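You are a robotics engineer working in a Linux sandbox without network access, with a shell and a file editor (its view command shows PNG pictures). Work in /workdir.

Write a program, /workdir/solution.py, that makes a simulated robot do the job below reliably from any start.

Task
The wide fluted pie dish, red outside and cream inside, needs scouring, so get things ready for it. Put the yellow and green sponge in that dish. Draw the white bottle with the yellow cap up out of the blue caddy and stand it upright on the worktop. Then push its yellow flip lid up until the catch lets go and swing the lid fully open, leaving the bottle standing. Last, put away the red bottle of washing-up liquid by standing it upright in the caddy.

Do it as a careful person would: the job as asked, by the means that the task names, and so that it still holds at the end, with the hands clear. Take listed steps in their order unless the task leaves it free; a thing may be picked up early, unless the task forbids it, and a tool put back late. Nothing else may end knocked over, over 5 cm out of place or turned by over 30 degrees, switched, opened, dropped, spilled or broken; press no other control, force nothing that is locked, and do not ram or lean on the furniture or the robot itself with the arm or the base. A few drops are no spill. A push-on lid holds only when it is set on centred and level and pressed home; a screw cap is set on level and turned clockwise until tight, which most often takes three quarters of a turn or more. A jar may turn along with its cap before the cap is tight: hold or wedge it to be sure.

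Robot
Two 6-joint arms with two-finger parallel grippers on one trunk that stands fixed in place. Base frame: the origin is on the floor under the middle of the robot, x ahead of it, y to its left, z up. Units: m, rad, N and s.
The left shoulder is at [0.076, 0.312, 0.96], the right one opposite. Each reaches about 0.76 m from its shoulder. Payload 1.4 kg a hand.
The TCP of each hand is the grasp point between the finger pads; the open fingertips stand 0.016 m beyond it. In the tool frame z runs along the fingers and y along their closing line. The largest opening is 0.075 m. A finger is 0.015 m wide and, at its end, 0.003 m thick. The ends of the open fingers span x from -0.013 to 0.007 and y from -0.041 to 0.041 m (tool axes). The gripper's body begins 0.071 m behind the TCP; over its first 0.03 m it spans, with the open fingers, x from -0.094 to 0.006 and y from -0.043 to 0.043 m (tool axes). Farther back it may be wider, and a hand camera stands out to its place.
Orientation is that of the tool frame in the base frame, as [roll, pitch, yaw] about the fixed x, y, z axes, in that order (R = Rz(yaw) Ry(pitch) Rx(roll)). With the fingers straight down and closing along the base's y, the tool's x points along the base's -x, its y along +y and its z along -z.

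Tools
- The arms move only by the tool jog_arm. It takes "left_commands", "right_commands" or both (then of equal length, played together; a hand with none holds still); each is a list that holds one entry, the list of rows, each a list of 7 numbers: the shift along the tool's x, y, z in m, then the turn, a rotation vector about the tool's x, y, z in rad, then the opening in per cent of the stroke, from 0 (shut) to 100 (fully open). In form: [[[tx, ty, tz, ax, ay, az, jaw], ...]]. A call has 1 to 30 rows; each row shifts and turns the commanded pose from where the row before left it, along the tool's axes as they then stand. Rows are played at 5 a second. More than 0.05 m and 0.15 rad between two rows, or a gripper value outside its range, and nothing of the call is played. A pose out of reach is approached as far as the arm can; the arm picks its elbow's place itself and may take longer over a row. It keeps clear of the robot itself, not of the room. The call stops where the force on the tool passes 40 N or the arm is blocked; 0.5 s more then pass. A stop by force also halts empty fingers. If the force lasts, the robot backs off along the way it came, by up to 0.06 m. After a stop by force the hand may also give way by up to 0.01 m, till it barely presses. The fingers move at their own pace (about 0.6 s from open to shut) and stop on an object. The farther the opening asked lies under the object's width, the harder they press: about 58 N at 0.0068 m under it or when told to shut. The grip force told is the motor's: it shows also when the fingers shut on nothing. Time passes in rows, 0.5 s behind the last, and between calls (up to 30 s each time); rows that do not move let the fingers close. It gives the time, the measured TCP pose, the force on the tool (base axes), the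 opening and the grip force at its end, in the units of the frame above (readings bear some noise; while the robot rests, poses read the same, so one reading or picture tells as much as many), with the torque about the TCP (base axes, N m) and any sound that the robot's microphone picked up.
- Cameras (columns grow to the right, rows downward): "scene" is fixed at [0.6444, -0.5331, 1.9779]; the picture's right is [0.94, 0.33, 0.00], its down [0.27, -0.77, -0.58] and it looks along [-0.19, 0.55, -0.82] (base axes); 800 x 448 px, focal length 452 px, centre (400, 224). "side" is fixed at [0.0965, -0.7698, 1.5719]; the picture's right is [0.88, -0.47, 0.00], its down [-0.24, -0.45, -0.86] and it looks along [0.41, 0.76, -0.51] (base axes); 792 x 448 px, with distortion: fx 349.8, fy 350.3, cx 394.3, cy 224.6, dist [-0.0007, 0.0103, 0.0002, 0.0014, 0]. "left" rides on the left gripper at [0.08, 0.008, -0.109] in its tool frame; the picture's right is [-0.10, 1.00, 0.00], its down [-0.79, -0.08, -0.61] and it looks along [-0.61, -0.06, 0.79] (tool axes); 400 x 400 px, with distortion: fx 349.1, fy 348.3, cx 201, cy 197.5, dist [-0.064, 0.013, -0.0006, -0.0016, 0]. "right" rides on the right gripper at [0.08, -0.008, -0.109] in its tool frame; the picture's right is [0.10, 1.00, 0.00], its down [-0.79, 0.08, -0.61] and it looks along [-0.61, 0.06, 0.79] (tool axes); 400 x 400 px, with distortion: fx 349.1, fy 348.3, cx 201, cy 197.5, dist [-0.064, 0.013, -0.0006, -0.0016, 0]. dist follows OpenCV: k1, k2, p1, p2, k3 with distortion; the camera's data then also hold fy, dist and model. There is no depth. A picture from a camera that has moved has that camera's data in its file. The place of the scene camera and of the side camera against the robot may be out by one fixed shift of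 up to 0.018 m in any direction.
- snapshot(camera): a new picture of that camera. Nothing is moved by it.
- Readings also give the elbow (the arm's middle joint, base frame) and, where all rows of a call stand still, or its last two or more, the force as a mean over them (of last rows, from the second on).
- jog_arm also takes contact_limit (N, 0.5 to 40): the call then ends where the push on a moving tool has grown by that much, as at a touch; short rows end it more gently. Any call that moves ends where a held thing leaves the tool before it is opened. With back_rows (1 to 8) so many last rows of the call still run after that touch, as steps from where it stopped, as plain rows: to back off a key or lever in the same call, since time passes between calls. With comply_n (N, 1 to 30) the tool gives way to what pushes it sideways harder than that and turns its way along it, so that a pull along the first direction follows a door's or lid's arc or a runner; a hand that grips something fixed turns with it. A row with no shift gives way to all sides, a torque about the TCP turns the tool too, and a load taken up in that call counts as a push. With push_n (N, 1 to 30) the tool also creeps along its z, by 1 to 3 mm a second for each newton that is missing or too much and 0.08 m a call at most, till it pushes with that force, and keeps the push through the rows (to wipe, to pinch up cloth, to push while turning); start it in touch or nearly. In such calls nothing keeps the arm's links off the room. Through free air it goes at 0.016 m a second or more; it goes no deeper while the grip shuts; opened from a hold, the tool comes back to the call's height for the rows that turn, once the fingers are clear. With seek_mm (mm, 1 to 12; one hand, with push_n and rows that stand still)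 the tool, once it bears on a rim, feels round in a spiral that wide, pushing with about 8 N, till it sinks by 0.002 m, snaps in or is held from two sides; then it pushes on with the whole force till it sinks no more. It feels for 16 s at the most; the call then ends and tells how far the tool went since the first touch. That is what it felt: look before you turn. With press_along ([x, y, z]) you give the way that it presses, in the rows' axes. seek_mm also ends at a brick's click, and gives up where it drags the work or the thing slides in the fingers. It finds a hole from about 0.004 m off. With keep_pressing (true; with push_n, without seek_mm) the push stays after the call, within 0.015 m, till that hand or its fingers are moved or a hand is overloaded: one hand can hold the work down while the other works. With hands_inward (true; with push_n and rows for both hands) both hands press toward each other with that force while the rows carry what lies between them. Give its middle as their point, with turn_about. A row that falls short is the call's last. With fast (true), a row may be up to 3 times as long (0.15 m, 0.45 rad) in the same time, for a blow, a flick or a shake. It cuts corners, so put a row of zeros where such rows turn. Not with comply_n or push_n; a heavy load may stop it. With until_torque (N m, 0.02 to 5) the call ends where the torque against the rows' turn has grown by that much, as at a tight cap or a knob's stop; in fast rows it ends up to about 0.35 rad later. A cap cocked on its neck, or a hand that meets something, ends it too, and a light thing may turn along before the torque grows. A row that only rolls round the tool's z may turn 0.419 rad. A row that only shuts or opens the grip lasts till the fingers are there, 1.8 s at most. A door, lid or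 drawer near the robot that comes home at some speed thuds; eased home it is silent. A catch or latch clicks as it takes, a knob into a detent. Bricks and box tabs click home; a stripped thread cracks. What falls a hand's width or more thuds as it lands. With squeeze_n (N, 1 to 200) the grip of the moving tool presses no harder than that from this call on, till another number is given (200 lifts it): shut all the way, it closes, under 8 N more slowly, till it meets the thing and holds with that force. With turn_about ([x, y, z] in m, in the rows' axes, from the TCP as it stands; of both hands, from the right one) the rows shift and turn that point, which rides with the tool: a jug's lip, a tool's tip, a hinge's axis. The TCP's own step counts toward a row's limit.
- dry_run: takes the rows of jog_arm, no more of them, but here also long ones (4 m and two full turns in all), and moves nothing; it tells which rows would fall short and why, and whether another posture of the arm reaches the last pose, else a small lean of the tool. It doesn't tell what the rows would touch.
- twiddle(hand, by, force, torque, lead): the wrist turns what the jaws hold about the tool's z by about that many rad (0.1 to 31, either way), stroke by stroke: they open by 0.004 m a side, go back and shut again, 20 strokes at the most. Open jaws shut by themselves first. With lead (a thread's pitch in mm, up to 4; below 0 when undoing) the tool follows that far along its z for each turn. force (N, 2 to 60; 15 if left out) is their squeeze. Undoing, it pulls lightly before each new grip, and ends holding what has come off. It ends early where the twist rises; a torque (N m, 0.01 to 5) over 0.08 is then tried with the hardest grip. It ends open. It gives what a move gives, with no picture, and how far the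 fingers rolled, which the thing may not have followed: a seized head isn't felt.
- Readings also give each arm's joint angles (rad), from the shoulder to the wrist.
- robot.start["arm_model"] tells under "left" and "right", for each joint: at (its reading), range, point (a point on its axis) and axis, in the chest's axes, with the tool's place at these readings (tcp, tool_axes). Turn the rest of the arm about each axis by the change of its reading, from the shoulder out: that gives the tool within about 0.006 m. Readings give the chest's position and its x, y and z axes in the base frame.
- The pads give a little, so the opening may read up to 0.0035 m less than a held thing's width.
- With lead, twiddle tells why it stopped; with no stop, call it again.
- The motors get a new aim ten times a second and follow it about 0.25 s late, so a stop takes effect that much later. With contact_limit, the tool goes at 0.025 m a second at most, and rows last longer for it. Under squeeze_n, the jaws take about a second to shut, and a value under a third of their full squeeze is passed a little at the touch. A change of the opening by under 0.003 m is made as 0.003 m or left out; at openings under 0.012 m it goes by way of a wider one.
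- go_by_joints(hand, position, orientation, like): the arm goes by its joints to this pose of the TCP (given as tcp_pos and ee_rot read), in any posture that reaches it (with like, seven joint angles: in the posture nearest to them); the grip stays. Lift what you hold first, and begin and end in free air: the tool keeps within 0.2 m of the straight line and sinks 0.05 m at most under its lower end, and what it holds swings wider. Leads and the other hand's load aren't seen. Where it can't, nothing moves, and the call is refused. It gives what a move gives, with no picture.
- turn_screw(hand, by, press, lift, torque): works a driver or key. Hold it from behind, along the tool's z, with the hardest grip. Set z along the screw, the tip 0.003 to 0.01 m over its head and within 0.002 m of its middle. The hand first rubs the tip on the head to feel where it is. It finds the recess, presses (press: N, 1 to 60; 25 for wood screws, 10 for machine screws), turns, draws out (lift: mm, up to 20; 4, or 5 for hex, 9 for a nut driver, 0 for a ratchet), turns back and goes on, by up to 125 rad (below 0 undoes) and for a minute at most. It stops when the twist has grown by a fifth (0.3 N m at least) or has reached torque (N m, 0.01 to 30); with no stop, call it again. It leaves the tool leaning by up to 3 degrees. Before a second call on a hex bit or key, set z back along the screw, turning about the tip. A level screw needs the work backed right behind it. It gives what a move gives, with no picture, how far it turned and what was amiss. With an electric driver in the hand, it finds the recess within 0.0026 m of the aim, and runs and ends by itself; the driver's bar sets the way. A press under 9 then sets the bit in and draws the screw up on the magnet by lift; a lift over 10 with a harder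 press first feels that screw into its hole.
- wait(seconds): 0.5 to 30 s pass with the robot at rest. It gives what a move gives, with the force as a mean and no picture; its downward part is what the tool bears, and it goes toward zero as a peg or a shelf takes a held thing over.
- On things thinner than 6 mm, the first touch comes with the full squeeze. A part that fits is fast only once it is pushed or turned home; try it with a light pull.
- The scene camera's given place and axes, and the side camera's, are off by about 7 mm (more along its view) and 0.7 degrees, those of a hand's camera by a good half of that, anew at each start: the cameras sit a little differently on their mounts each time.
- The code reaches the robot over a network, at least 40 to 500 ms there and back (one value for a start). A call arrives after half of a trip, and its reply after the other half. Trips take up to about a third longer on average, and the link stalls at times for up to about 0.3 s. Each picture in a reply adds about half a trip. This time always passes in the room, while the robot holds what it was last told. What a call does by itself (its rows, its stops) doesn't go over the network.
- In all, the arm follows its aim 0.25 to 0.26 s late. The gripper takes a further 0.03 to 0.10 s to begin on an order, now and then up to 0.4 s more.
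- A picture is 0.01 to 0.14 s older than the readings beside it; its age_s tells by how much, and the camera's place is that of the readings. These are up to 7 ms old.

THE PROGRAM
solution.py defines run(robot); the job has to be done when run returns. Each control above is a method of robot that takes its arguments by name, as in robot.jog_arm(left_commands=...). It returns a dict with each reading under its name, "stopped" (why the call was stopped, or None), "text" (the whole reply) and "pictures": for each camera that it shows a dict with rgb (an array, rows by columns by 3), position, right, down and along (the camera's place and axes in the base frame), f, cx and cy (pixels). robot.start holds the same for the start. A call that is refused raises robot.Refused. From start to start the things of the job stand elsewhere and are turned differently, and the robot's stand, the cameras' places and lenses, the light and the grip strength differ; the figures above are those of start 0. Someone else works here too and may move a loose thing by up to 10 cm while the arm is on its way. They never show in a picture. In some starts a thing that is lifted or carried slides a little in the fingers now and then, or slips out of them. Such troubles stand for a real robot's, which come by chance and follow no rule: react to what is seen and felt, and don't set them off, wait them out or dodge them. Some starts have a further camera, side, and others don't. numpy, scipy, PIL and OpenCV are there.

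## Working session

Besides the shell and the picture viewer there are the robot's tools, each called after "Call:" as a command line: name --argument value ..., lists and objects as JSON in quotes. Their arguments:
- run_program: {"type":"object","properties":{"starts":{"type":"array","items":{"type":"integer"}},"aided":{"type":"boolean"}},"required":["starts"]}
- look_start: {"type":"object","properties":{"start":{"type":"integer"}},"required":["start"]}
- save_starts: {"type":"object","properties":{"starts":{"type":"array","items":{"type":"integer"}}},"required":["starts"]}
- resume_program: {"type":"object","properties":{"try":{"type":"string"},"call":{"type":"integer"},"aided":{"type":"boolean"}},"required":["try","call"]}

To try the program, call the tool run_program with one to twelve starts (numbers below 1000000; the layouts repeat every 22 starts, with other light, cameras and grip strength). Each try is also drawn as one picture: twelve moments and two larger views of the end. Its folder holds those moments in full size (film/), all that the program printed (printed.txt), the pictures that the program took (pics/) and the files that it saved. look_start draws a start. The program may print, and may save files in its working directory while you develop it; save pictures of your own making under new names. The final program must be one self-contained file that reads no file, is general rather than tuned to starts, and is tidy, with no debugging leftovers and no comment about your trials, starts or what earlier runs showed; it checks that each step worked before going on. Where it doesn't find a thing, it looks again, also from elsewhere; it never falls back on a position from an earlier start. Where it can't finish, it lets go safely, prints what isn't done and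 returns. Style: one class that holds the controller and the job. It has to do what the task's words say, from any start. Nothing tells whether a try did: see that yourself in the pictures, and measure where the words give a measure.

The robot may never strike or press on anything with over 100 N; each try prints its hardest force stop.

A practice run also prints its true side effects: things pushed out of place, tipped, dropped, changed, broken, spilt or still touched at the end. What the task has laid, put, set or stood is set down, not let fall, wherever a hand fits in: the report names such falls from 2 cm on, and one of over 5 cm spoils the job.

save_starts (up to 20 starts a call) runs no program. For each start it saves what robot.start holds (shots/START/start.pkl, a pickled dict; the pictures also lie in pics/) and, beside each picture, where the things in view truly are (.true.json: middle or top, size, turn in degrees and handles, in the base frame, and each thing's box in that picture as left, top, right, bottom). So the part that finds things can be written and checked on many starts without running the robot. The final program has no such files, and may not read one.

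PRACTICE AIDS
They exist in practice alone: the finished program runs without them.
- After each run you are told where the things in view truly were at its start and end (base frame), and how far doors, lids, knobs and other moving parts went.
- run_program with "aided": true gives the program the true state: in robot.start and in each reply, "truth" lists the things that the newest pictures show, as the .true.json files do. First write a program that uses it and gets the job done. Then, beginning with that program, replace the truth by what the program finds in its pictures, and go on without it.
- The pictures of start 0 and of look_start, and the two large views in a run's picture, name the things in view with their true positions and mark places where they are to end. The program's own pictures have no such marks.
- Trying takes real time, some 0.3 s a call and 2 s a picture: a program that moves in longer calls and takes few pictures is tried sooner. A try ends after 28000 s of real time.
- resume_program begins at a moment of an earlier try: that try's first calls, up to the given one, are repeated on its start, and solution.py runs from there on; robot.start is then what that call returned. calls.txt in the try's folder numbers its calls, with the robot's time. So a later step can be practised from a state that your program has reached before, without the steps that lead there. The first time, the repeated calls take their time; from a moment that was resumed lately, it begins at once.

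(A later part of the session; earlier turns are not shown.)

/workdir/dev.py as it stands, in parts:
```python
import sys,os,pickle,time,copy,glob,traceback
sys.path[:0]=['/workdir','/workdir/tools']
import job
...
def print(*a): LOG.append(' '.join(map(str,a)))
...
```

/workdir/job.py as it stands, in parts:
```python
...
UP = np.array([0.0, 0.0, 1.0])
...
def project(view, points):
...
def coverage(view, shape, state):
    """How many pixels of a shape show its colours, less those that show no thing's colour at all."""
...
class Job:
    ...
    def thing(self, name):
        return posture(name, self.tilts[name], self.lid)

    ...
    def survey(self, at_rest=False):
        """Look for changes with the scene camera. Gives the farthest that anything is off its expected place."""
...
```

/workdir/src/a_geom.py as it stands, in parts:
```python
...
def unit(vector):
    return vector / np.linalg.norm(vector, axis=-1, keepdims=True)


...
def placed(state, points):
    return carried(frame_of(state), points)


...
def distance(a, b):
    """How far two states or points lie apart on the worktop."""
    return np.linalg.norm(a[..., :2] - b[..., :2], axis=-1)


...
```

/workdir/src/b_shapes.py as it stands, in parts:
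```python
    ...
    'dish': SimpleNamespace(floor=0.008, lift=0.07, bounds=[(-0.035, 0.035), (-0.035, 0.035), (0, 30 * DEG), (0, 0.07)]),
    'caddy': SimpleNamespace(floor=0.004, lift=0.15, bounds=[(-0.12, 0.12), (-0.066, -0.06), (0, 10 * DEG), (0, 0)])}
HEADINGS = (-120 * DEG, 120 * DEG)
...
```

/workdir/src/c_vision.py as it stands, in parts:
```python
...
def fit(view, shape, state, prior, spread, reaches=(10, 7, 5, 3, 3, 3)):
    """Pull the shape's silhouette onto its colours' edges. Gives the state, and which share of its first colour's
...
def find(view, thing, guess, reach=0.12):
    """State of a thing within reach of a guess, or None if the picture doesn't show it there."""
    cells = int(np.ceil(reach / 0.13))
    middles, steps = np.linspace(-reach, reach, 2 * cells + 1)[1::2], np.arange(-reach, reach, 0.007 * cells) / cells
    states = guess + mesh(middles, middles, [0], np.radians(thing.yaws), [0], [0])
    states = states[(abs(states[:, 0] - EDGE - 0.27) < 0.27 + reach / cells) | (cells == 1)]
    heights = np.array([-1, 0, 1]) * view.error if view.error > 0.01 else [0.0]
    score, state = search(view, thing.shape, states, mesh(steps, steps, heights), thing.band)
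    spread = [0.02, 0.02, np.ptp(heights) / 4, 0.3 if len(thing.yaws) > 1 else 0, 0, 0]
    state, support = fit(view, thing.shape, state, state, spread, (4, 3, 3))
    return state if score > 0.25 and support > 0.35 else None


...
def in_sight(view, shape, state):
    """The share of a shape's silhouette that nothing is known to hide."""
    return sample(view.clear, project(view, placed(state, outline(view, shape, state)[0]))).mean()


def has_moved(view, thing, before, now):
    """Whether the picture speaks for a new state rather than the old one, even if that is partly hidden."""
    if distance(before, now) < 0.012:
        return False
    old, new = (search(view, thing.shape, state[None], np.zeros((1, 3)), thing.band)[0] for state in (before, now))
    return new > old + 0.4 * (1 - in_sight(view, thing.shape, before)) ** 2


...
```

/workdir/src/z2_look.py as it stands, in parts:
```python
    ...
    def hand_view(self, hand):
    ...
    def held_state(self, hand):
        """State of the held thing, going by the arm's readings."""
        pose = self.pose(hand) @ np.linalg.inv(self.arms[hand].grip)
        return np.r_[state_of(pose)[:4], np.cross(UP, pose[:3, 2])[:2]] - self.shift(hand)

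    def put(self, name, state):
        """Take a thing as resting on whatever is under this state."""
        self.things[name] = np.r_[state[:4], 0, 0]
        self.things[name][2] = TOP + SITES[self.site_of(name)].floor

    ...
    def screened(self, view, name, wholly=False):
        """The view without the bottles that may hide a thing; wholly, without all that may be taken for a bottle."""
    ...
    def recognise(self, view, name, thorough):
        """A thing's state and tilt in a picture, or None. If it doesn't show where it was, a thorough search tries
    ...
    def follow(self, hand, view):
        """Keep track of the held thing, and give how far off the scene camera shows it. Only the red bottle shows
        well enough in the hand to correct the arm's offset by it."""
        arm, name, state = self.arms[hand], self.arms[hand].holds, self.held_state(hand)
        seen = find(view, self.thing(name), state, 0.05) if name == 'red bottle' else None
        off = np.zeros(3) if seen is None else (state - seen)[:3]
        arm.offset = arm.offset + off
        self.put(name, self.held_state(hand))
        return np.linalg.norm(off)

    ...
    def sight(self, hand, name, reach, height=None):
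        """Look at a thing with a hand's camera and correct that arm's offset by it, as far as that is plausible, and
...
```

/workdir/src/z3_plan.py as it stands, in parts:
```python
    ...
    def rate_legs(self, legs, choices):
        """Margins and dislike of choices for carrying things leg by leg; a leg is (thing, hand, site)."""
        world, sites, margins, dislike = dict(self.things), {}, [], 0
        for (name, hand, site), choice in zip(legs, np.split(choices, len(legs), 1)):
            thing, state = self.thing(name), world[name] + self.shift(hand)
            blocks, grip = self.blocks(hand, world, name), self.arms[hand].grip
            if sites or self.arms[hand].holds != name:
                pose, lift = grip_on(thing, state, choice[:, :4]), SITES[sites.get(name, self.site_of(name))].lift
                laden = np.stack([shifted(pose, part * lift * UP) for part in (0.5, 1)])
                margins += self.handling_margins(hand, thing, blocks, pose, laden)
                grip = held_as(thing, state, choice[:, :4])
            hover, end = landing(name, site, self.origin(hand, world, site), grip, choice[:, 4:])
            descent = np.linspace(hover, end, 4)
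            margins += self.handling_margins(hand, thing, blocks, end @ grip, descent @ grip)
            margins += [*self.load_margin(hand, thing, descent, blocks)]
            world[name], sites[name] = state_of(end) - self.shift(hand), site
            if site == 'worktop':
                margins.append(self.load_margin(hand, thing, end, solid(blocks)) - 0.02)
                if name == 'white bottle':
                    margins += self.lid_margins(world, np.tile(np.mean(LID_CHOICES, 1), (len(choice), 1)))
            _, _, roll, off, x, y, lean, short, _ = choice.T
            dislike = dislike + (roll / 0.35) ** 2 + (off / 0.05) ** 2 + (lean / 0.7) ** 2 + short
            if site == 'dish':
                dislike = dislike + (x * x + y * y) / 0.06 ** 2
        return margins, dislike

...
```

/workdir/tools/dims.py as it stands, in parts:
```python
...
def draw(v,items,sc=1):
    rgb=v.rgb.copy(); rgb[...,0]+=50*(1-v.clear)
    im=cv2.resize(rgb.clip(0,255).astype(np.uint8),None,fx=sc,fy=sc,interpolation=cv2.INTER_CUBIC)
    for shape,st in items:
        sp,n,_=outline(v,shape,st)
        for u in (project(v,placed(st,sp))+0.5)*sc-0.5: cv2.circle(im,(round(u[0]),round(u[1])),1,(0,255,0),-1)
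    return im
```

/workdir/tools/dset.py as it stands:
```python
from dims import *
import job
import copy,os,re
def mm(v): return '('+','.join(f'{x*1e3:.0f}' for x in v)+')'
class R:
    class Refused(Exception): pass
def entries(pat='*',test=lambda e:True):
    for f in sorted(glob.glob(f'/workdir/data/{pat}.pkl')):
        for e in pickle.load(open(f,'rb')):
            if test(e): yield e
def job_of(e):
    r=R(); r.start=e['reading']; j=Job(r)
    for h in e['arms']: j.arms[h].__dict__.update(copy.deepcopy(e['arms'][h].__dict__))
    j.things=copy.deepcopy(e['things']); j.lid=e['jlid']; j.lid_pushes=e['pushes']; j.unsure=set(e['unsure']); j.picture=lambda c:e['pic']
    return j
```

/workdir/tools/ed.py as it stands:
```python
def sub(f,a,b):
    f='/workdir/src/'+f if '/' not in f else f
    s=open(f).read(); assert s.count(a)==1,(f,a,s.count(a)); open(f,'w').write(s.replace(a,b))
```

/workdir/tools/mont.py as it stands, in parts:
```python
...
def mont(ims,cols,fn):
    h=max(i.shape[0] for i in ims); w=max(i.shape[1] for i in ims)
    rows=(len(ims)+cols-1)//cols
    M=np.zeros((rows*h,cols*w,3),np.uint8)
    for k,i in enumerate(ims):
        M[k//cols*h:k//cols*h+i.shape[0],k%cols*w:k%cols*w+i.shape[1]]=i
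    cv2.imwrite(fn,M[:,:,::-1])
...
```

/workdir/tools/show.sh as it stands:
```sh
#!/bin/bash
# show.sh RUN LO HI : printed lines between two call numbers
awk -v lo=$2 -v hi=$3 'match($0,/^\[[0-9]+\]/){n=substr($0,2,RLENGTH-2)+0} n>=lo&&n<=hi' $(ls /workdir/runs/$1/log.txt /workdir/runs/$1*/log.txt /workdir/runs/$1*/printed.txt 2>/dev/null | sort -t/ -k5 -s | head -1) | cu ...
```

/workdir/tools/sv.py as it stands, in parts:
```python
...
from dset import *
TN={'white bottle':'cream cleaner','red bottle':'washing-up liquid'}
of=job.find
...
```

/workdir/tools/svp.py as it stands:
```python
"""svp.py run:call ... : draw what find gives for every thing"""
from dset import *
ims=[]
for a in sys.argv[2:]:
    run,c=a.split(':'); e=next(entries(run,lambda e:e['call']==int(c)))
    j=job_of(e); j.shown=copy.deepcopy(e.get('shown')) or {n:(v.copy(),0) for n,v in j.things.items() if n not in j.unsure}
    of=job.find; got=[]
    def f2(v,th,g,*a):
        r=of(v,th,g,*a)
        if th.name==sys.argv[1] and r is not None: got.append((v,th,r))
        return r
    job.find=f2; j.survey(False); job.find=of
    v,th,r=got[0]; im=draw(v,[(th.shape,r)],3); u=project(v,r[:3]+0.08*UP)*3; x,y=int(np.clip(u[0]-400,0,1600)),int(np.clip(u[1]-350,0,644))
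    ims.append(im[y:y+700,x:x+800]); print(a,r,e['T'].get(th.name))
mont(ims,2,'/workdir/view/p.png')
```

View /workdir/view/q.png

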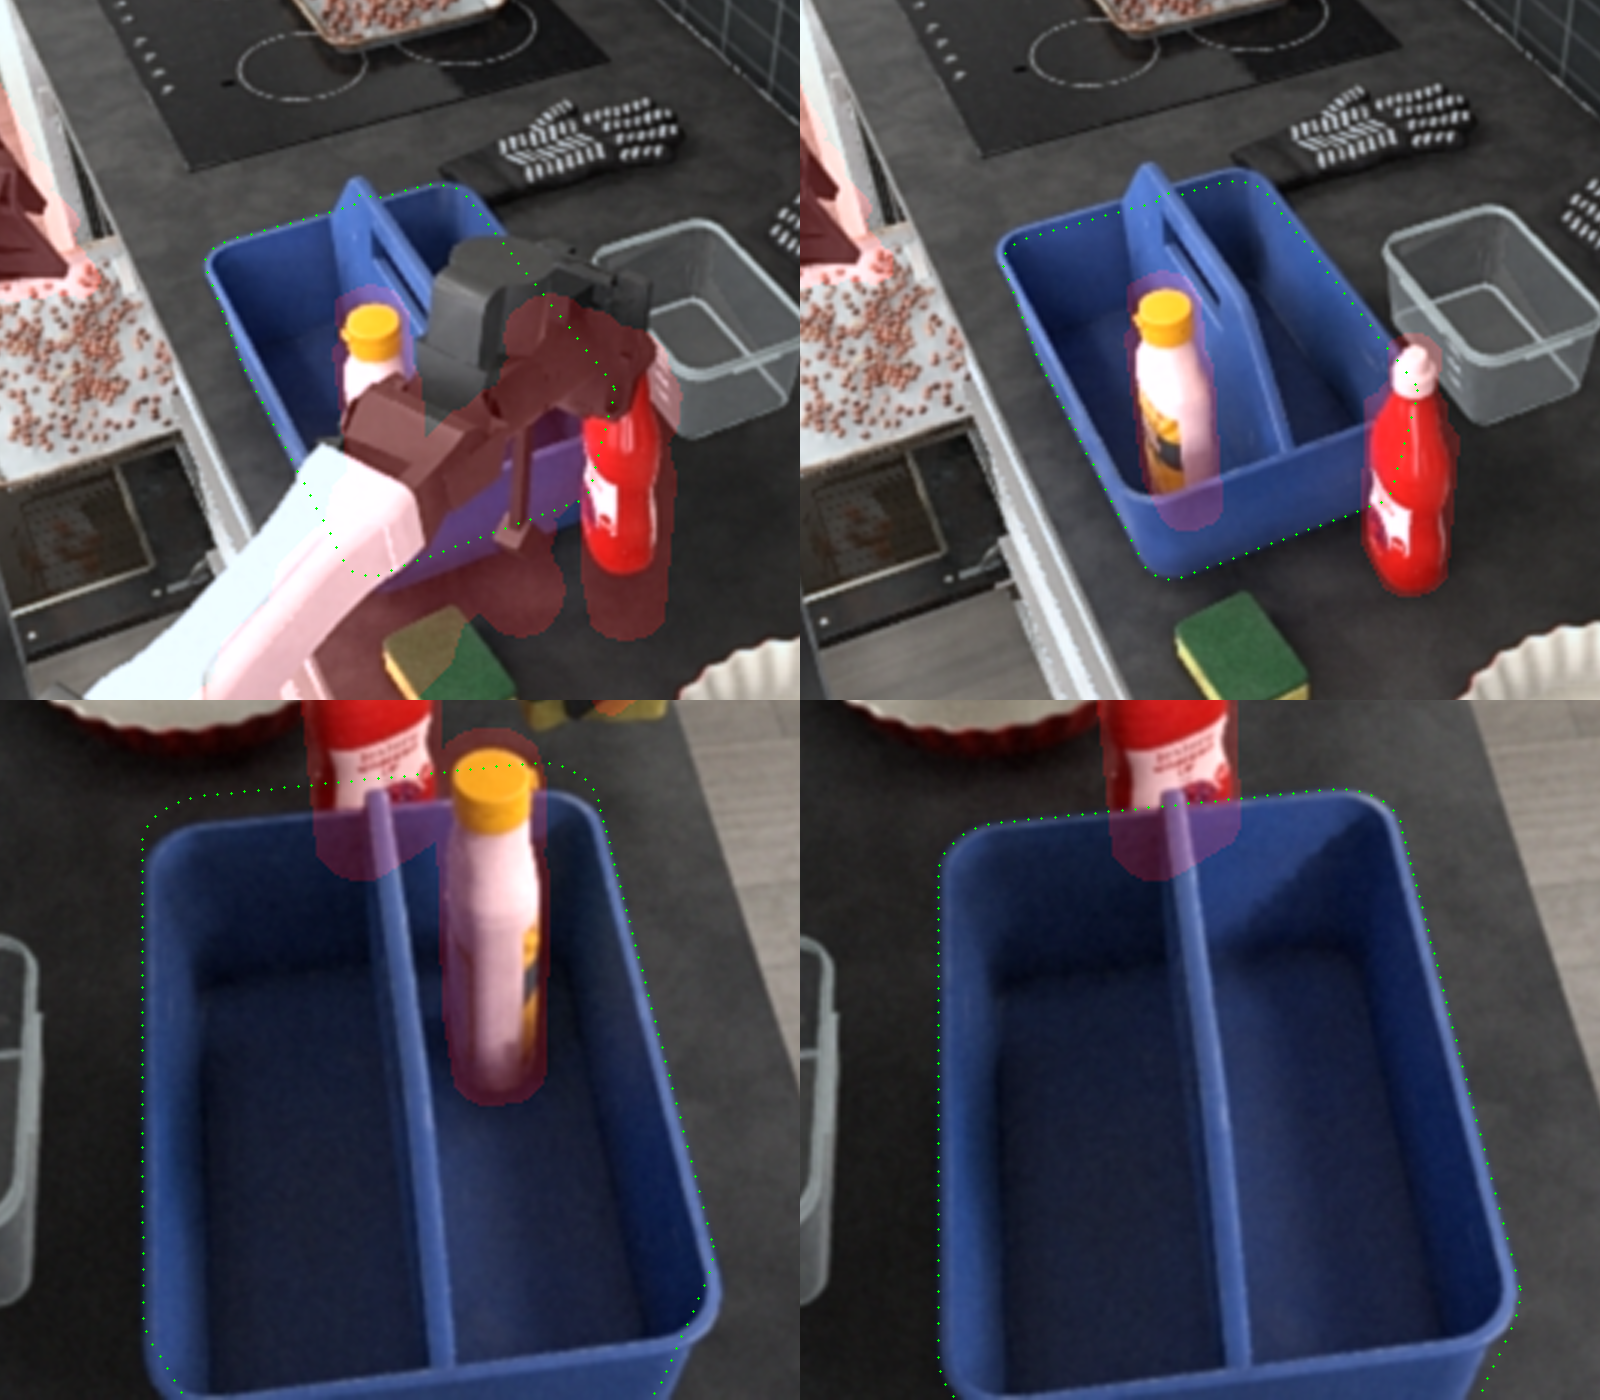

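View /workdir/view/p.png

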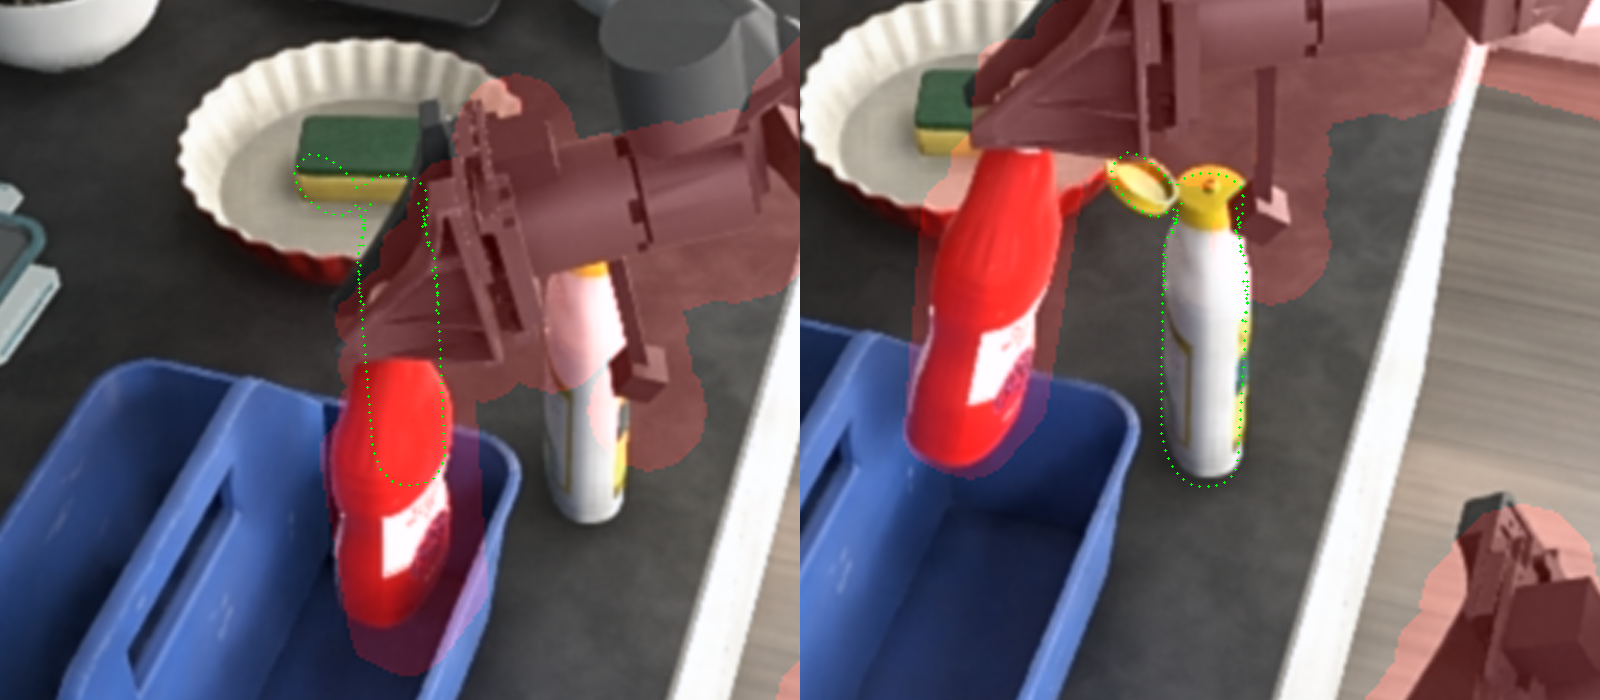

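```bash
cd /workdir && python3 - <<'E'
import sys; sys.path.insert(0,'/workdir/tools')
from ed import sub
sub('c_vision.py','''    state, support = fit(view, thing.shape, state, state, spread, (4, 3, 3))
    return state if score > 0.25 and support > 0.35 else None
''','''    state, support = fit(view, thing.shape, state, state, spread, (10, 10, 8) if thing.name == 'caddy' else (4, 3, 3))
    plain = distance(state, guess) < 0.03 or in_sight(view, thing.shape, state) > 0.5
    return state if plain and score > 0.25 and support > 0.35 else None
''')
E
tools/devsol.sh; cd tools; export OMP_NUM_THREADS=1; (python3 sv.py '033*' > /tmp/a.txt & python3 sv.py '02[12]*' > /tmp/b.txt; wait); cat /tmp/a.txt /tmp/b.txt | grep "caddy\|OFF\|UNSURE\|c:\|d:" | cut -c1-200; (python3 s2.py 0 20 > /tmp/a.txt & python3 s2.py 20 40 > /tmp/b.txt; wait); cat /tmp/a.txt /tmp/b.txt | sed 's/\[(.*)\]//' | cut -c1-100; cd ..; tools/show.sh 033_start19 17 30
```

```text
033_start19 24 ['red bottle'] 1s caddy OFF (0,29) [(0, 2496)]
033_start19 26 ['red bottle'] 1s caddy OFF (0,28) [(0, 3194)]
033_start19 34 [] 6s r:[(0, 1202), (0, 1205), (90, None), (-90, 785)] caddy moved (1,-19) err (-1,4)
033_start19 52 ['sponge'] 0s caddy moved (5,22) err (2,24)
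033_start19 54 ['sponge'] 1s caddy moved (-5,-20) err (-2,4)
033_start19 80 ['white bottle'] 1s caddy moved (5,22) err (0,24)
033_start19 93 [] 1s caddy moved (-5,-20) err (-6,15) dish moved (14,4) err (8,-5)
033_start19 103 [] 1s caddy moved (-2,31) err (-6,15)
033_start34 5 [] 8s sponge UNSURE [(0, None)]
033_start34 9 [] 4s sponge UNSURE [(0, None)]
021_start14 149 [] 5s white bottle OFF (45,-21) [(0, 377)] red bottle tilt 90 true 90 [ 0.432 -0.294  0.923 -0.343  0.    -0.   ] [(0, None), (0, None), (90, 425), (-90, None)]
021_start14 152 [] 6s white bottle OFF (45,-21) [(0, 373)] red bottle tilt 90 true 90 [ 0.432 -0.294  0.923 -0.343  0.    -0.   ] [(0, None), (0, None), (90, 426), (-90, None)]
021_start3 46 ['sponge'] 1s caddy OFF (0,-35) [(0, 28264)]
021_start3 48 ['sponge'] 1s caddy OFF (0,-35) [(0, 28094)]
021_start3 56 [] 1s caddy OFF (1,-35) [(0, 28164)]
021_start3 65 ['white bottle'] 1s caddy OFF (1,-32) [(0, 30034)] sponge moved (-0,-15) err (-1,-1)
021_start3 67 ['white bottle'] 1s caddy moved (0,28) err (1,-7) sponge moved (-0,-15) err (-1,-4)
021_start34 5 [] 7s sponge UNSURE [(0, None)]
021_start34 8 [] 4s sponge UNSURE [(0, None)]
021_start34 11 [] 4s sponge UNSURE [(0, None)]
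021_start34 14 [] 4s sponge UNSURE [(0, None)]
021_start34 17 [] 4s sponge UNSURE [(0, None)]
021_start34 20 [] 4s sponge UNSURE [(0, None)]
022_start13 120 ['red bottle'] 1s white bottle OFF (112,0) [(0, 1132)] s:[(0, None)]
022_start34 5 [] 9s sponge UNSURE [(0, None)]
022_start34 9 [] 7s sponge UNSURE [(0, None), (0, None), (90, None), (-90, None), (180, None)]
022_start34 15 [] 6s sponge UNSURE [(0, None), (0, None), (90, None), (-90, None), (180, None)]
022_start34 26 [] 8s white bottle moved (-24,-2) err (-21,0) sponge UNSURE [(0, None), (0, None), (90, None), (-90, None), (180, None)]
022_start34 33 [] 1s white bottle OFF (-24,6) [(0, 565)] sponge OFF (-1,-26) [(0, None)]
0  dish( -3,  7,  0) caddy(  1, 14, -0) white( -1, 14, -0) red( -0,  9, -2) sponge( -1, 11,  0) 0.3 
1  dish( 17, 23,  0) caddy( 11, 21,  1) white( 15, 16, -0) red( 12, 17, -4) sponge( 11, 16,  1) 0.3 
2  dish( 15,-59,  0) caddy(  1,-37,  1) white(  2,-54, -0) red( -0,-63, -2) sponge( -2,-54,  2) 0.3 
3  dish( -8,  4,  0) caddy( -5, -4, -0) white( -5, -6,  0) red MISSING sponge( -3,  1,  1) 0.2 9.5
4  dish( 17, -2,  0) caddy( 11, -3,  0) white( 12, -5, -0) red( 10, -6,  6) sponge( 11, -5, -0) 0.2 
5  dish( 28,-28,  0) caddy( 29, -9,  0) white( 30,-19, -0) red( 27,-24,  8) sponge( 25,-18,  0) 0.3 
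6  dish( -4, -1,  0) caddy( -6, -3, -0) white( -4, -9, -0) red( -6, -8, -2) sponge(-10, -8,  1) 0.1 
7  dish(  4, -0,  0) caddy(  9,  8, -0) white(  7, 15, -0) red(  5,  3,  3) sponge(  5,  5, -0) 0.4 
8  dish(  2,  1,  0) caddy(  5,  7, -0) white(  3,  9,  0) red(  4,  3, -1) sponge(  5,  1, -0) 0.2 
9  dish(-20, 25,  0) caddy(-23, 25,  0) white(-18, 25,  0) red(-18, 19,  1) sponge(-22, 22,  1) 0.2 
10  dish(-16, -9,  0) caddy(-14,-11, -1) white(-14,-15, -0) red(-18,-13,-10) sponge(-18,-12,  1) 0.2
11  dish( 18, 13,  0) caddy( 15, 22, -0) white( 17, 23,  0) red( 12, 16,  0) sponge( 13, 18, -0) 0.1
12  dish( 14,-11,  0) caddy( 10,-10, -0) white(  9,-14, -0) red(  3,-13, 15) sponge(  5, -8, -0) 0.2
13  dish( -3,-17,  0) caddy(  3,-16, -1) white(  4,-19, -0) red( -5,-20, -4) sponge( -2,-18,  0) 0.4
14  dish( -3, 13,  0) caddy( -1,  6, -0) white(  1,  5, -0) red( -1, 11,  1) sponge(  0,  7,  1) 0.3
15  dish( 21,  7,  0) caddy( 18,  4,  0) white( 19, -3, -0) red( 20,  0,  2) sponge( 18,  1,  1) 0.2
16  dish(  7, 38,  0) caddy(  5, 23,  0) white(  7, 25, -0) red(  8, 41, -8) sponge( 11, 34,  1) 0.2
17  dish(  6,-17,  0) caddy( 11, -9, -0) white( 11,-13, -0) red(  8,-13, -1) sponge(  9,-11, -0) 0.1
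18  dish( -8,  9,  0) caddy( -8, 25,  0) white( -7, 27,  0) red( -8, 11, -1) sponge( -9, 14,  0) 0.1
19  dish(  1, 16,  0) caddy(  2, 39,  1) white(  4, 50,  0) red(  1, 27,  3) sponge( -1, 31, -0) 0.1
20  dish( 11,-29,  0) caddy(  6,-18, -0) white(  7,-24, -0) red(  4,-30, -2) sponge(  4,-24, -0) 0.4
21  dish( 13, 25,  0) caddy(  5, 45,  0) white(  2, 49, -0) red(  3, 28,  1) sponge(  2, 35, -1) 0.3
22  dish(  0, 11,  0) caddy( -9, 10,  1) white(-11,  6,  0) red( -4,  4, 10) sponge( -7,  7,  2) 0.2
23  dish(  7, -7,  0) caddy(  6, -5, -0) white(  8, -3,  0) red(  8, -3, -2) sponge(  6, -3, -0) 0.2
24  dish( 18,  2,  0) caddy( 16,  2,  0) white( 16, -2, -0) red( 16,  5,  6) sponge( 15,  1,  2) 0.2
25  dish(  0, -1,  0) caddy( -1, 11, -0) white( -2, 14, -0) red( -3,  4,  2) sponge( -3,  5,  1) 0.3
26  dish( -2, -9,  0) caddy( -1, -9, -1) white( -1,-14, -0) red( -7,-12,-10) sponge( -6,-12, -1) 0.2
27  dish( 28,-43,  0) caddy( 16,-26, -0) white( 18,-40, -0) red( 15,-59,  9) sponge( 13,-45,  1) 0.3
28  dish( 15,-16,  0) caddy( 12, -7, -1) white( 13,-19, -0) red(  8,-23, -5) sponge(  5,-17,  1) 0.3
29  dish(  6,  1,  0) caddy(  4, 12, -0) white(  3, 14, -0) red(  0,  3, -2) sponge(  0,  8, -0) 0.2
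30  dish(  3,-19,  0) caddy(  3,-20, -1) white(  3,-22, -0) red( -4,-20, -2) sponge( -3,-20,  1) 0.2
31  dish(-15,  8,  0) caddy(-17, 24,  0) white(-16, 28,  0) red(-14, 12,  2) sponge(-16, 17, -0) 0.2
32  dish( 27, -9,  0) caddy( 26, -5, -0) white( 24, -4,  0) red( 20, -4, -3) sponge( 24, -5,  1) 0.2
33  dish( 19,-10,  0) caddy( 24, -3, -0) white( 28,-10, -0) red( 22,-12, -2) sponge( 21, -9, -0) 0.2
34  dish(  1,-37,  0) caddy( -3,-20, -0) white( -6,-29, -0) red( -8,-31, 11) sponge MISSING 0.2 10.7
35  dish( -8, -4,  0) caddy( -3, -0,  0) white(  1, -3, -0) red( -4, -4,  2) sponge( -4, -3,  1) 0.3
36  dish(-13, -5,  0) caddy(-16,-11, -0) white(-16,-15,  0) red(-16,-11, -3) sponge(-18,-13,  1) 0.3
37  dish( -3, -8,  0) caddy( -9,-11,  0) white( -8,-17,  0) red( -7,-15,  2) sponge( -9,-15, -0) 0.2
38  dish( 12, 24,  0) caddy( 12, 42, -0) white( 12, 42,  0) red(  6, 29, -3) sponge(  7, 33,  1) 0.2
39  dish( 12,-25,  0) caddy(  9,-14, -1) white( 13,-22, -0) red(  8,-38, -1) sponge(  4,-25,  0) 0.3
[17] 55.0 R pick_up>line p=(467,-176,1168) hp=41,12 e=(0,-0,2) 0.2d aim=(2,4,43) w=5.4 gap=30.1
  follow off 53 offset (20,23,3)
[18] survey True unsure ['red bottle'] w(0.481,0.200,0.927,-90)(3,50) r(0.447,-0.199,0.923,-94)(-20,-23) c(0.537,0.278,0.923,-89)(-0,38) d(0.645,-0.231,0.923,-90)(1,16) s(0.452,0.003,0.923,-84)(-1,30)
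      TRUE d(0.644,-0.247,0.923,0) c(0.537,0.240,0.923,-90) w(0.478,0.150,0.927,-90) r(0.467,-0.176,0.967,-92) s(0.453,-0.027,0.923,96) tilts [] lid -0.0
  replan (('red bottle', 'right', 'worktop'), ('sponge', 'right', 'dish')) [-1.104  0.256  0.     0.     0.595 -0.008  0.     0.     0.5    1.869  0.893 -0.114  0.02   0.002 -0.011  0.066  0.006  0.20
[23] 64.0 R set_down>travel>swing p=(613,15,1174) hp=29,11 e=(-2,-0,8) 1.1d aim=(1,2,62) w=5.1 gap=30.1
  follow off 0 offset (20,23,3)
[24] survey True unsure ['red bottle'] w(0.481,0.200,0.927,-90)(3,50) r(0.596,-0.007,0.923,-106)(-18,-22) c(0.537,0.299,0.923,-90)(-0,59) d(0.645,-0.231,0.923,-90)(1,16) s(0.452,0.003,0.923,-84)(-1,30
      TRUE d(0.644,-0.247,0.923,0) c(0.537,0.240,0.923,-90) w(0.478,0.150,0.927,-90) r(0.614,0.015,0.969,-103) s(0.453,-0.027,0.923,96) tilts [('washi', 1)] lid -0.0
  replan (('red bottle', 'right', 'worktop'), ('sponge', 'right', 'dish')) [ 0.333 -0.071  0.     0.     0.593 -0.002  0.     0.     0.633  0.29   0.897 -0.116  0.02   0.002 -0.011  0.067  0.007  0.16
[25] 67.8 R set_down>travel>swing p=(612,23,1166) hp=36,12 e=(-1,2,0) 0.2d aim=(1,-1,62) w=5.1 gap=30.1
  follow off 0 offset (20,23,3)
[26] survey False unsure ['red bottle'] w(0.481,0.200,0.927,-90)(3,50) r(0.591,0.000,0.923,-99)(-20,-26) c(0.537,0.299,0.923,-90)(-0,59) d(0.645,-0.231,0.923,-90)(1,16) s(0.452,0.003,0.923,-84)(-1,30)
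      TRUE d(0.644,-0.247,0.923,0) c(0.537,0.240,0.923,-90) w(0.478,0.150,0.927,-90) r(0.611,0.026,0.960,-96) s(0.453,-0.027,0.923,96) tilts [('washi', 1)] lid -0.0
[27] 69.7 R set_down>line p=(616,21,1134) hp=36,14 e=(3,-0,-18) 2.0d aim=(-3,-1,80) w=5.1 gap=30.1
[28] 70.8 R set_down>line p=(616,20,1130) hp=36,12 e=(2,-1,1) 0.5d aim=(-2,1,62) w=5.1 gap=30.1
[29] 72.8 R set_down>lower>line p=(615,22,1127) hp=36,9 e=(2,1,21) 3.3d aim=(-1,2,16) w=5.1 gap=30.1
[30] 74.8 R set_down>lower>line p=(614,21,1126) hp=36,12 e=(1,0,-1) 0.4d aim=(-1,3,-1) w=5.1 gap=30.1
```

```bash
cd /workdir/tools && cat > fo.py <<'E'
"""how good is follow"""
from dset import *
ims=[]; of=job.find
for pat in sys.argv[1:]:
  for e in entries(pat,lambda e:e['cam']=='scene' and any(a.holds=='red bottle' for a in e['arms'].values()) and e['T']):
    j=job_of(e); T=e['T']; h=[h for h,a in j.arms.items() if a.holds][0]; n='red bottle'
    j.check=lambda *a:0; got=[]
    def f2(v,th,g,*a):
        r=of(v,th,g,*a); got.append((v,th,g,r)); return r
    job.find=f2; j.survey(False); job.find=of
    v,th,g,r=got[0]
    w=np.array([1/(0.05+distance(T[k],T[n]))**2 for k in T if k!=n]); ref=w@np.array([(j.things[k]-T[k])[:2] for k in T if k!=n])/w.sum()
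    tilt=e['truth']['washing-up liquid'].get('tilt')
    c=np.array(e['truth']['washing-up liquid']['centre']); mid=lambda s:placed(s,0.112*UP[None])[0]
    print(e['run'],e['call'],h,'before',mm((mid(g)-c)-np.r_[ref,0]),f'{in_sight(v,th.shape,g):.2f}',*(['after',mm((mid(r)-c)-np.r_[ref,0]),f'{in_sight(v,th.shape,r):.2f} cov {coverage(v,th.shape,g):.0f} > {coverage(v,th.shape,r):.0f}'] if r is not None else []))
    im=draw(v,[(th.shape,r)] if r is not None else [],2); u=project(v,mid(g))*2; x,y=int(np.clip(u[0]-100,0,1400)),int(np.clip(u[1]-130,0,636))
    im=im[y:y+260,x:x+200].copy(); cv2.putText(im,f"{e['run'][9:]}:{e['call']}",(3,15),0,0.5,(255,255,0),1); ims.append(im)
mont(ims,9,'/workdir/view/p.png')
E
python3 fo.py '033*' '02[12]*'
```

```text
033_start14 20 right before (-2,3,-1) 0.62 after (0,2,-1) 0.62 cov 597 > 621
033_start14 24 right before (-1,-4,1) 0.53 after (1,2,1) 0.58 cov 631 > 756
033_start14 133 left before (-0,1,5) 0.05
033_start14 137 left before (-1,2,1) 0.00
033_start16 38 left before (-2,6,0) 0.64 after (0,-1,0) 0.65 cov 499 > 490
033_start16 43 left before (2,-3,0) 0.53 after (1,7,0) 0.55 cov 418 > 474
033_start16 47 left before (0,13,-2) 0.63 after (-8,-4,-2) 0.62 cov 391 > 562
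033_start16 51 left before (-8,-4,-2) 0.62 after (-5,43,-2) 0.87 cov 351 > 426
033_start16 134 left before (-3,0,1) 0.66 after (-7,28,1) 0.78 cov 510 > 539
033_start16 140 left before (-2,37,-2) 0.62
033_start17 95 right before (4,1,1) 0.60 after (-3,4,1) 0.61 cov 767 > 1055
033_start17 103 right before (1,6,8) 0.56 after (-0,6,8) 0.60 cov 772 > 851
033_start18 18 right before (1,-3,3) 0.47
033_start18 22 right before (5,-8,8) 0.54 after (-2,-11,8) 0.54 cov 378 > 541
033_start18 161 left before (0,3,4) 0.60 after (-1,-3,4) 0.63 cov 629 > 635
033_start18 165 left before (-4,-8,1) 0.63 after (-4,-2,1) 0.61 cov 408 > 456
033_start19 18 right before (1,-3,3) 0.29 after (-21,-52,3) 0.51 cov 435 > -133
033_start19 24 right before (-21,-58,6) 0.48
033_start19 26 right before (-20,-66,6) 0.45
033_start19 142 left before (3,9,3) 0.63 after (-2,2,3) 0.64 cov 811 > 882
033_start19 148 left before (3,-7,1) 0.67 after (-3,4,1) 0.64 cov 656 > 730
033_start19 153 left before (-3,7,1) 0.69 after (-4,4,1) 0.69 cov 850 > 835
033_start20 94 left before (-2,-8,4) 0.64 after (-3,0,4) 0.67 cov 1057 > 1069
033_start20 99 left before (4,-8,-5) 0.67 after (-2,-0,-5) 0.72 cov 1865 > 2322
033_start20 103 left before (-2,3,-5) 0.66 after (-3,-0,-5) 0.65 cov 1754 > 2074
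033_start21 97 right before (9,0,4) 0.63 after (-2,-5,4) 0.61 cov 152 > 457
033_start21 103 right before (-8,-3,9) 0.65 after (-3,-7,9) 0.70 cov 297 > 326
033_start34 105 right before (-0,15,4) 0.76 after (-2,10,4) 0.74 cov 547 > 563
033_start34 112 right before (-3,15,14) 0.76 after (4,32,14) 0.79 cov 946 > 882
021_start14 34 right before (0,3,-3) 0.57 after (1,0,-3) 0.57 cov 523 > 537
021_start14 36 right before (-0,6,0) 0.65 after (-1,2,0) 0.61 cov 710 > 781
021_start3 20 left before (3,11,3) 0.65 after (1,8,3) 0.64 cov 663 > 677
021_start3 22 left before (9,27,-2) 0.68 after (-2,-4,-2) 0.59 cov 659 > 1288
021_start3 24 left before (-2,-4,-2) 0.68 after (-1,1,-2) 0.69 cov 1141 > 1279
021_start3 117 left before (-1,-1,2) 0.65 after (-2,-0,2) 0.66 cov 1395 > 1415
021_start3 119 left before (-4,8,-1) 0.74 after (-1,-5,-1) 0.69 cov 1699 > 1725
021_start3 121 left before (-0,-5,-0) 0.75 after (1,-4,-0) 0.76 cov 1846 > 1789
021_start4 86 left before (-2,0,4) 0.14
021_start4 88 left before (16,0,-0) 0.45 after (-6,6,-0) 0.54 cov 345 > 566
021_start4 90 left before (-5,7,0) 0.46 after (-6,6,0) 0.45 cov 409 > 427
022_start10 18 right before (-2,-0,3) 0.67 after (-2,2,3) 0.68 cov 664 > 637
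022_start10 20 right before (-5,1,4) 0.70 after (-2,5,4) 0.72 cov 836 > 843
022_start10 107 right before (-2,1,1) 0.62 after (-1,2,1) 0.61 cov 821 > 860
022_start10 109 right before (2,-1,3) 0.73 after (-0,3,3) 0.76 cov 1236 > 1282
022_start11 88 right before (-4,-0,1) 0.35 after (-5,-0,1) 0.35 cov 383 > 398
022_start11 90 right before (-6,-8,4) 0.51 after (-4,-7,4) 0.53 cov 361 > 382
022_start13 111 right before (-2,-1,5) 0.64 after (-4,0,5) 0.66 cov 1170 > 1275
022_start13 113 right before (-6,10,15) 0.67 after (-5,13,15) 0.71 cov 2262 > 2422
022_start13 118 right before (-11,13,12) 0.65 after (-18,32,12) 0.74 cov 1189 > 1167
022_start13 120 right before (-57,10,13) 0.69 after (-48,12,13) 0.74 cov 1783 > 2345
022_start13 122 right before (-6,10,14) 0.69 after (-5,12,14) 0.70 cov 2435 > 2526
022_start15 88 right before (-3,-4,2) 0.67 after (-4,2,2) 0.69 cov 960 > 984
022_start15 90 right before (-2,-7,1) 0.66 after (-2,-6,1) 0.67 cov 1909 > 1882
022_start6 110 right before (2,-1,3) 0.63 after (0,13,3) 0.68 cov 1110 > 1131
022_start6 112 right before (0,-2,9) 0.68 after (1,5,9) 0.71 cov 1584 > 1782
022_start8 38 right before (3,3,2) 0.60 after (3,-0,2) 0.62 cov 324 > 331
022_start8 40 right before (2,4,2) 0.60 after (2,1,2) 0.60 cov 222 > 224
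022_start8 108 right before (-1,1,1) 0.58 after (-1,0,1) 0.59 cov 215 > 206
022_start8 110 right before (4,-9,6) 0.64 after (-7,-8,6) 0.60 cov 261 > 359
022_start8 112 right before (-6,-7,6) 0.64 after (-0,-7,6) 0.68 cov 341 > 305
022_start9 88 right before (3,-6,1) 0.17
022_start9 90 right before (21,-5,11) 0.42
022_start9 92 right before (-11,-7,13) 0.39 after (-9,-14,13) 0.45 cov 293 > 284
```

View /workdir/view/p.png

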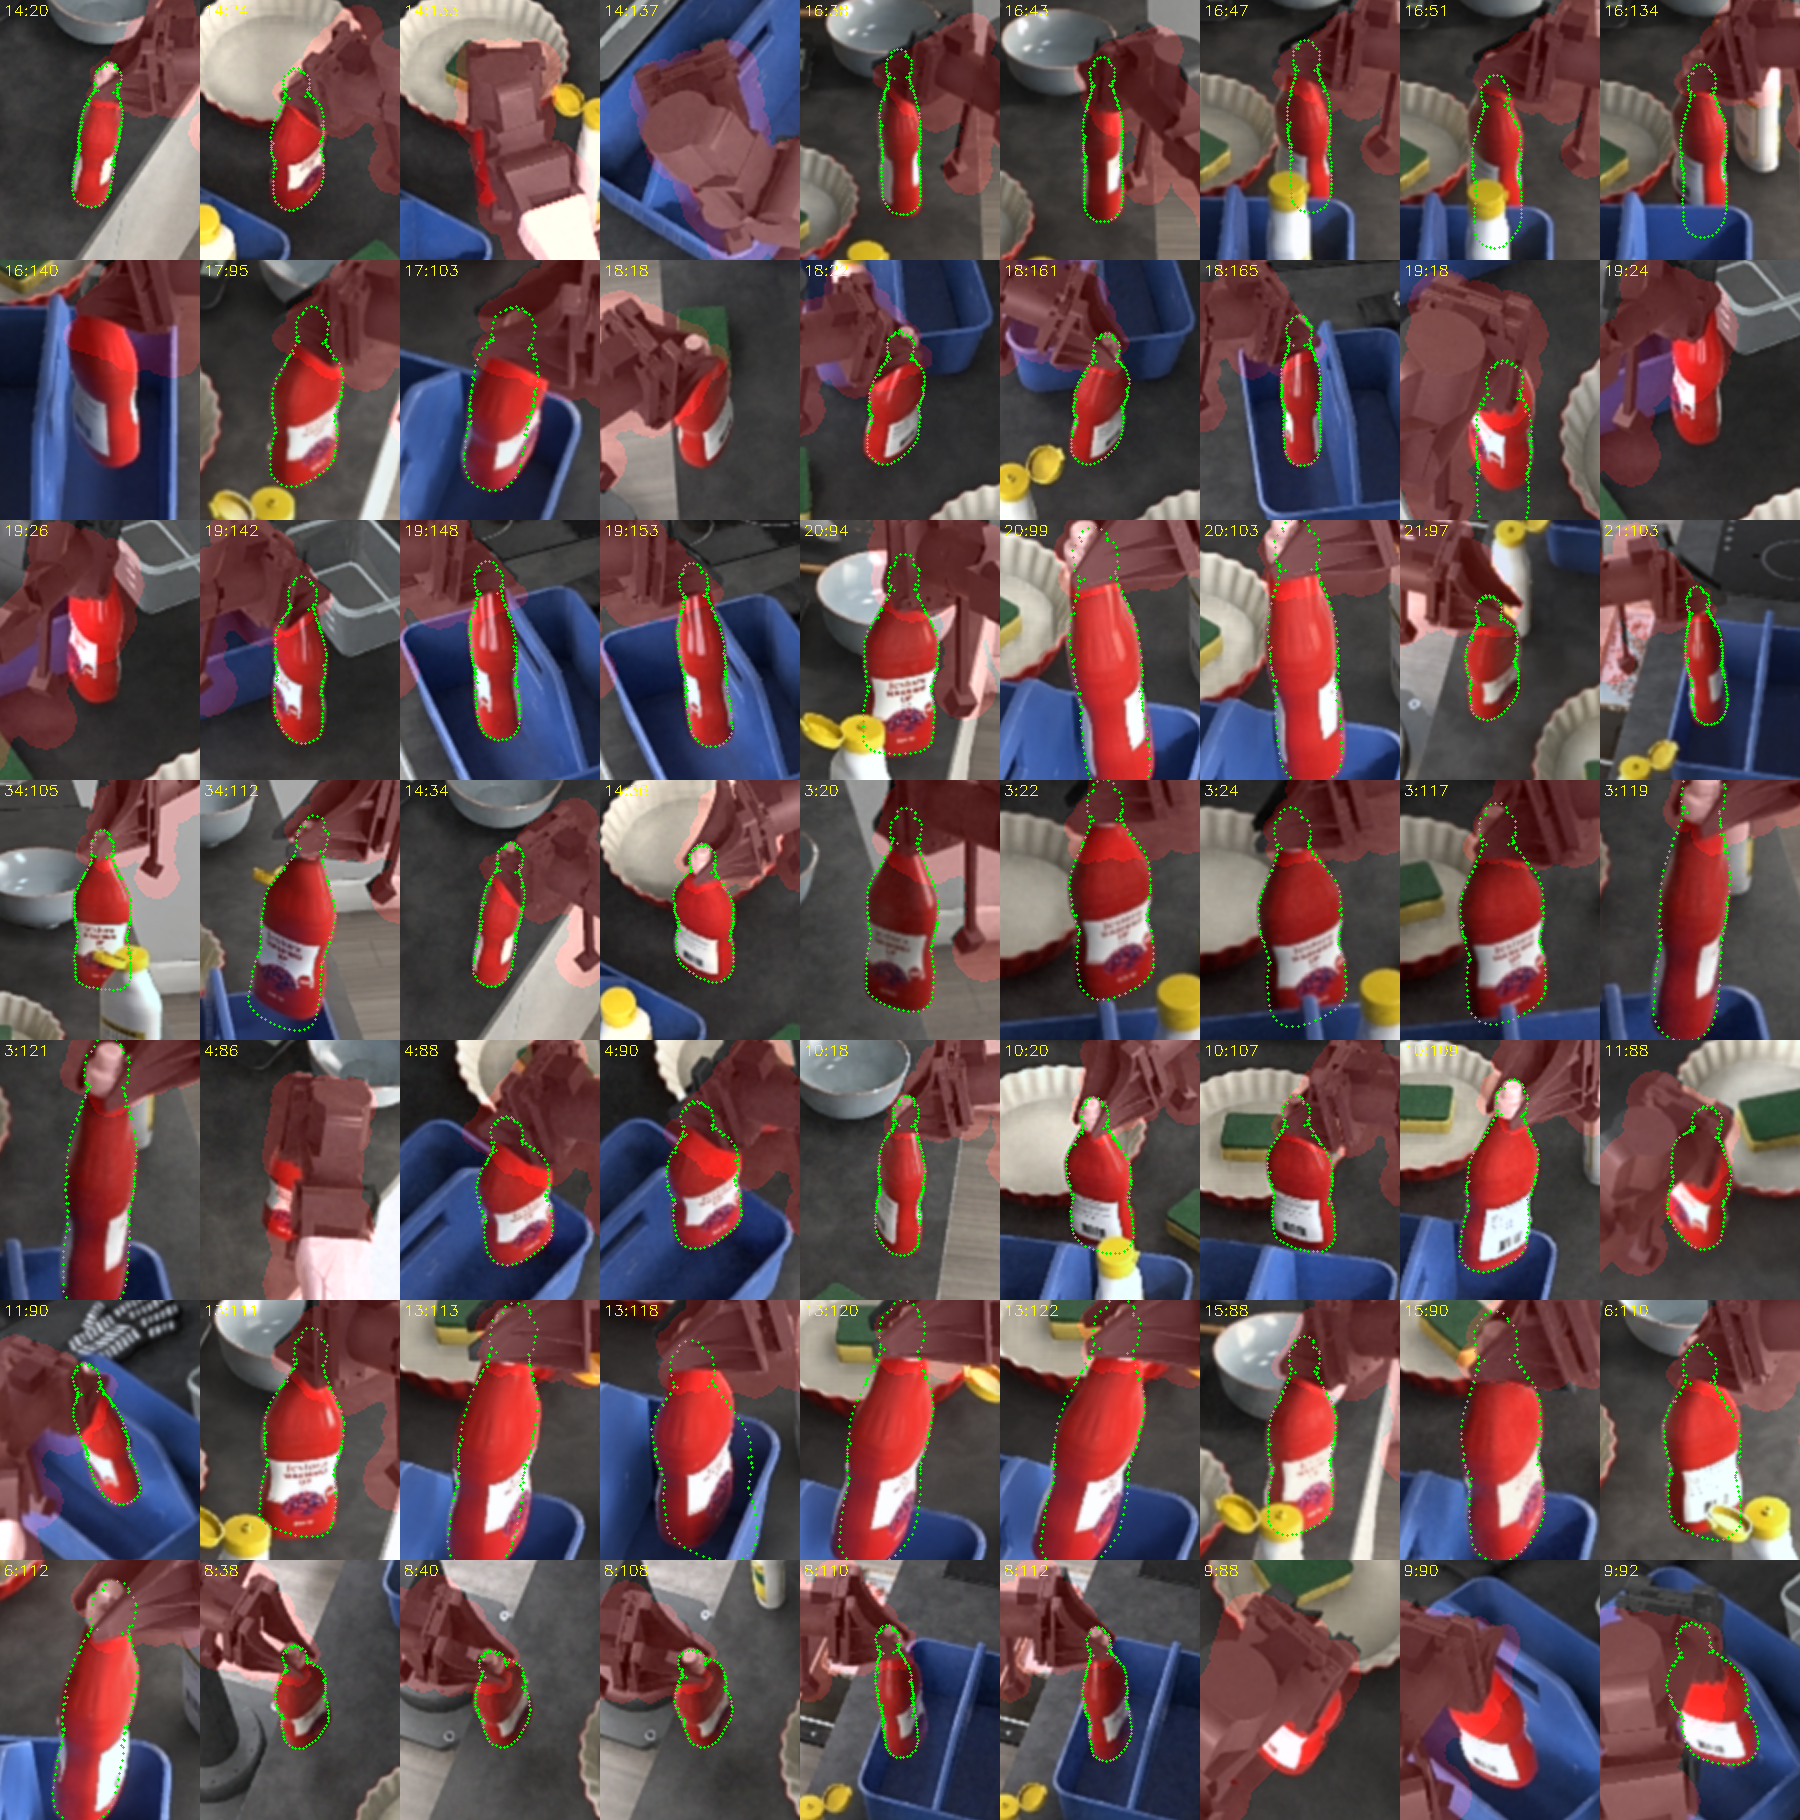

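```bash
cd /workdir && python3 - <<'E'
import sys; sys.path.insert(0,'/workdir/tools')
from ed import sub
sub('z2_look.py','''        """Keep track of the held thing, and give how far off the scene camera shows it. Only the red bottle shows
        well enough in the hand to correct the arm's offset by it."""''','''        """Keep track of the held thing, and give how far off the scene camera shows it. Only the red bottle shows
        well enough in the hand to correct the arm's offset by it, and only across the line of sight."""''')
sub('z2_look.py','''        off = np.zeros(3) if seen is None else (state - seen)[:3]
        arm.offset = arm.offset + off
        self.put(name, self.held_state(hand))
        return np.linalg.norm(off)''','''        across = unit(np.cross(UP, state[:3] - view.position))
        off = 0.0 if seen is None else np.clip((state - seen)[:3] @ across, -0.02, 0.02)
        arm.offset = arm.offset + off * across
        self.put(name, self.held_state(hand))
        return abs(off)''')
sub('c_vision.py','if distance(before, now) < 0.012:','if distance(before, now) < 2.2 * thing.band:')
sub('z3_plan.py','''            if site == 'dish':
                dislike = dislike + (x * x + y * y) / 0.06 ** 2
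''','''            dislike = dislike + {'dish': (x * x + y * y) / 0.06 ** 2, 'caddy': (x / 0.15) ** 2}.get(site, 0)
''')
sub('b_shapes.py','[(-0.12, 0.12), (-0.066','[(-0.11, 0.11), (-0.066')
E
tools/devsol.sh; cd tools; export OMP_NUM_THREADS=1; python3 svp.py caddy 021_start3:46 021_start3:65; cat > lf.py <<'E'
"""replay the look_for views"""
from dset import *
for run,c,name,forget in [('033_start34',7,'sponge',1),('033_start34',125,'red bottle',0),('033_start34',135,'sponge',0)]:
    e=next(entries(run,lambda e:e['call']==c)); j=job_of(e); h=e['cam']
    if c==135: j.things['red bottle']=e['T']['red bottle']+[0,-0.02,0,0,0,0]
    v=j.hand_view(h); v.position,v.error=v.position-j.arms[h].offset,0.025; t=time.time()
    print(run,c,name,j.recognise(j.screened(v,name),name,True),e['T'].get(name),time.time()-t)
E
python3 - <<'E'
from dset import *
print([(e['call'],e['cam']) for e in entries('033_start34')])
E
```

```text
021_start3:46 [ 0.5949  0.3114  0.923  -1.5766  0.     -0.    ] [ 0.6     0.316   0.923  -1.5708  0.      0.    ]
021_start3:65 [ 0.595   0.3113  0.923  -1.5765  0.     -0.    ] [ 0.6     0.316   0.923  -1.5708  0.      0.    ]
[(5, 'scene'), (7, 'right'), (9, 'scene'), (11, 'right'), (14, 'right'), (16, 'right'), (21, 'scene'), (23, 'scene'), (32, 'scene'), (34, 'left'), (36, 'left'), (42, 'scene'), (49, 'scene'), (57, 'scene'), (59, 'left'), (61, 'left'), (66, 'right'), (68, 'right'), (73, 'right'), (79, 'right'), (86, 'scene'), (88, 'left'), (96, 'scene'), (98, 'right'), (100, 'right'), (105, 'scene'), (112, 'scene'), (123, 'scene'), (125, 'right'), (133, 'scene'), (135, 'right'), (142, 'scene'), (148, 'scene'), (154, 'scene'), (160, 'scene')]
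```

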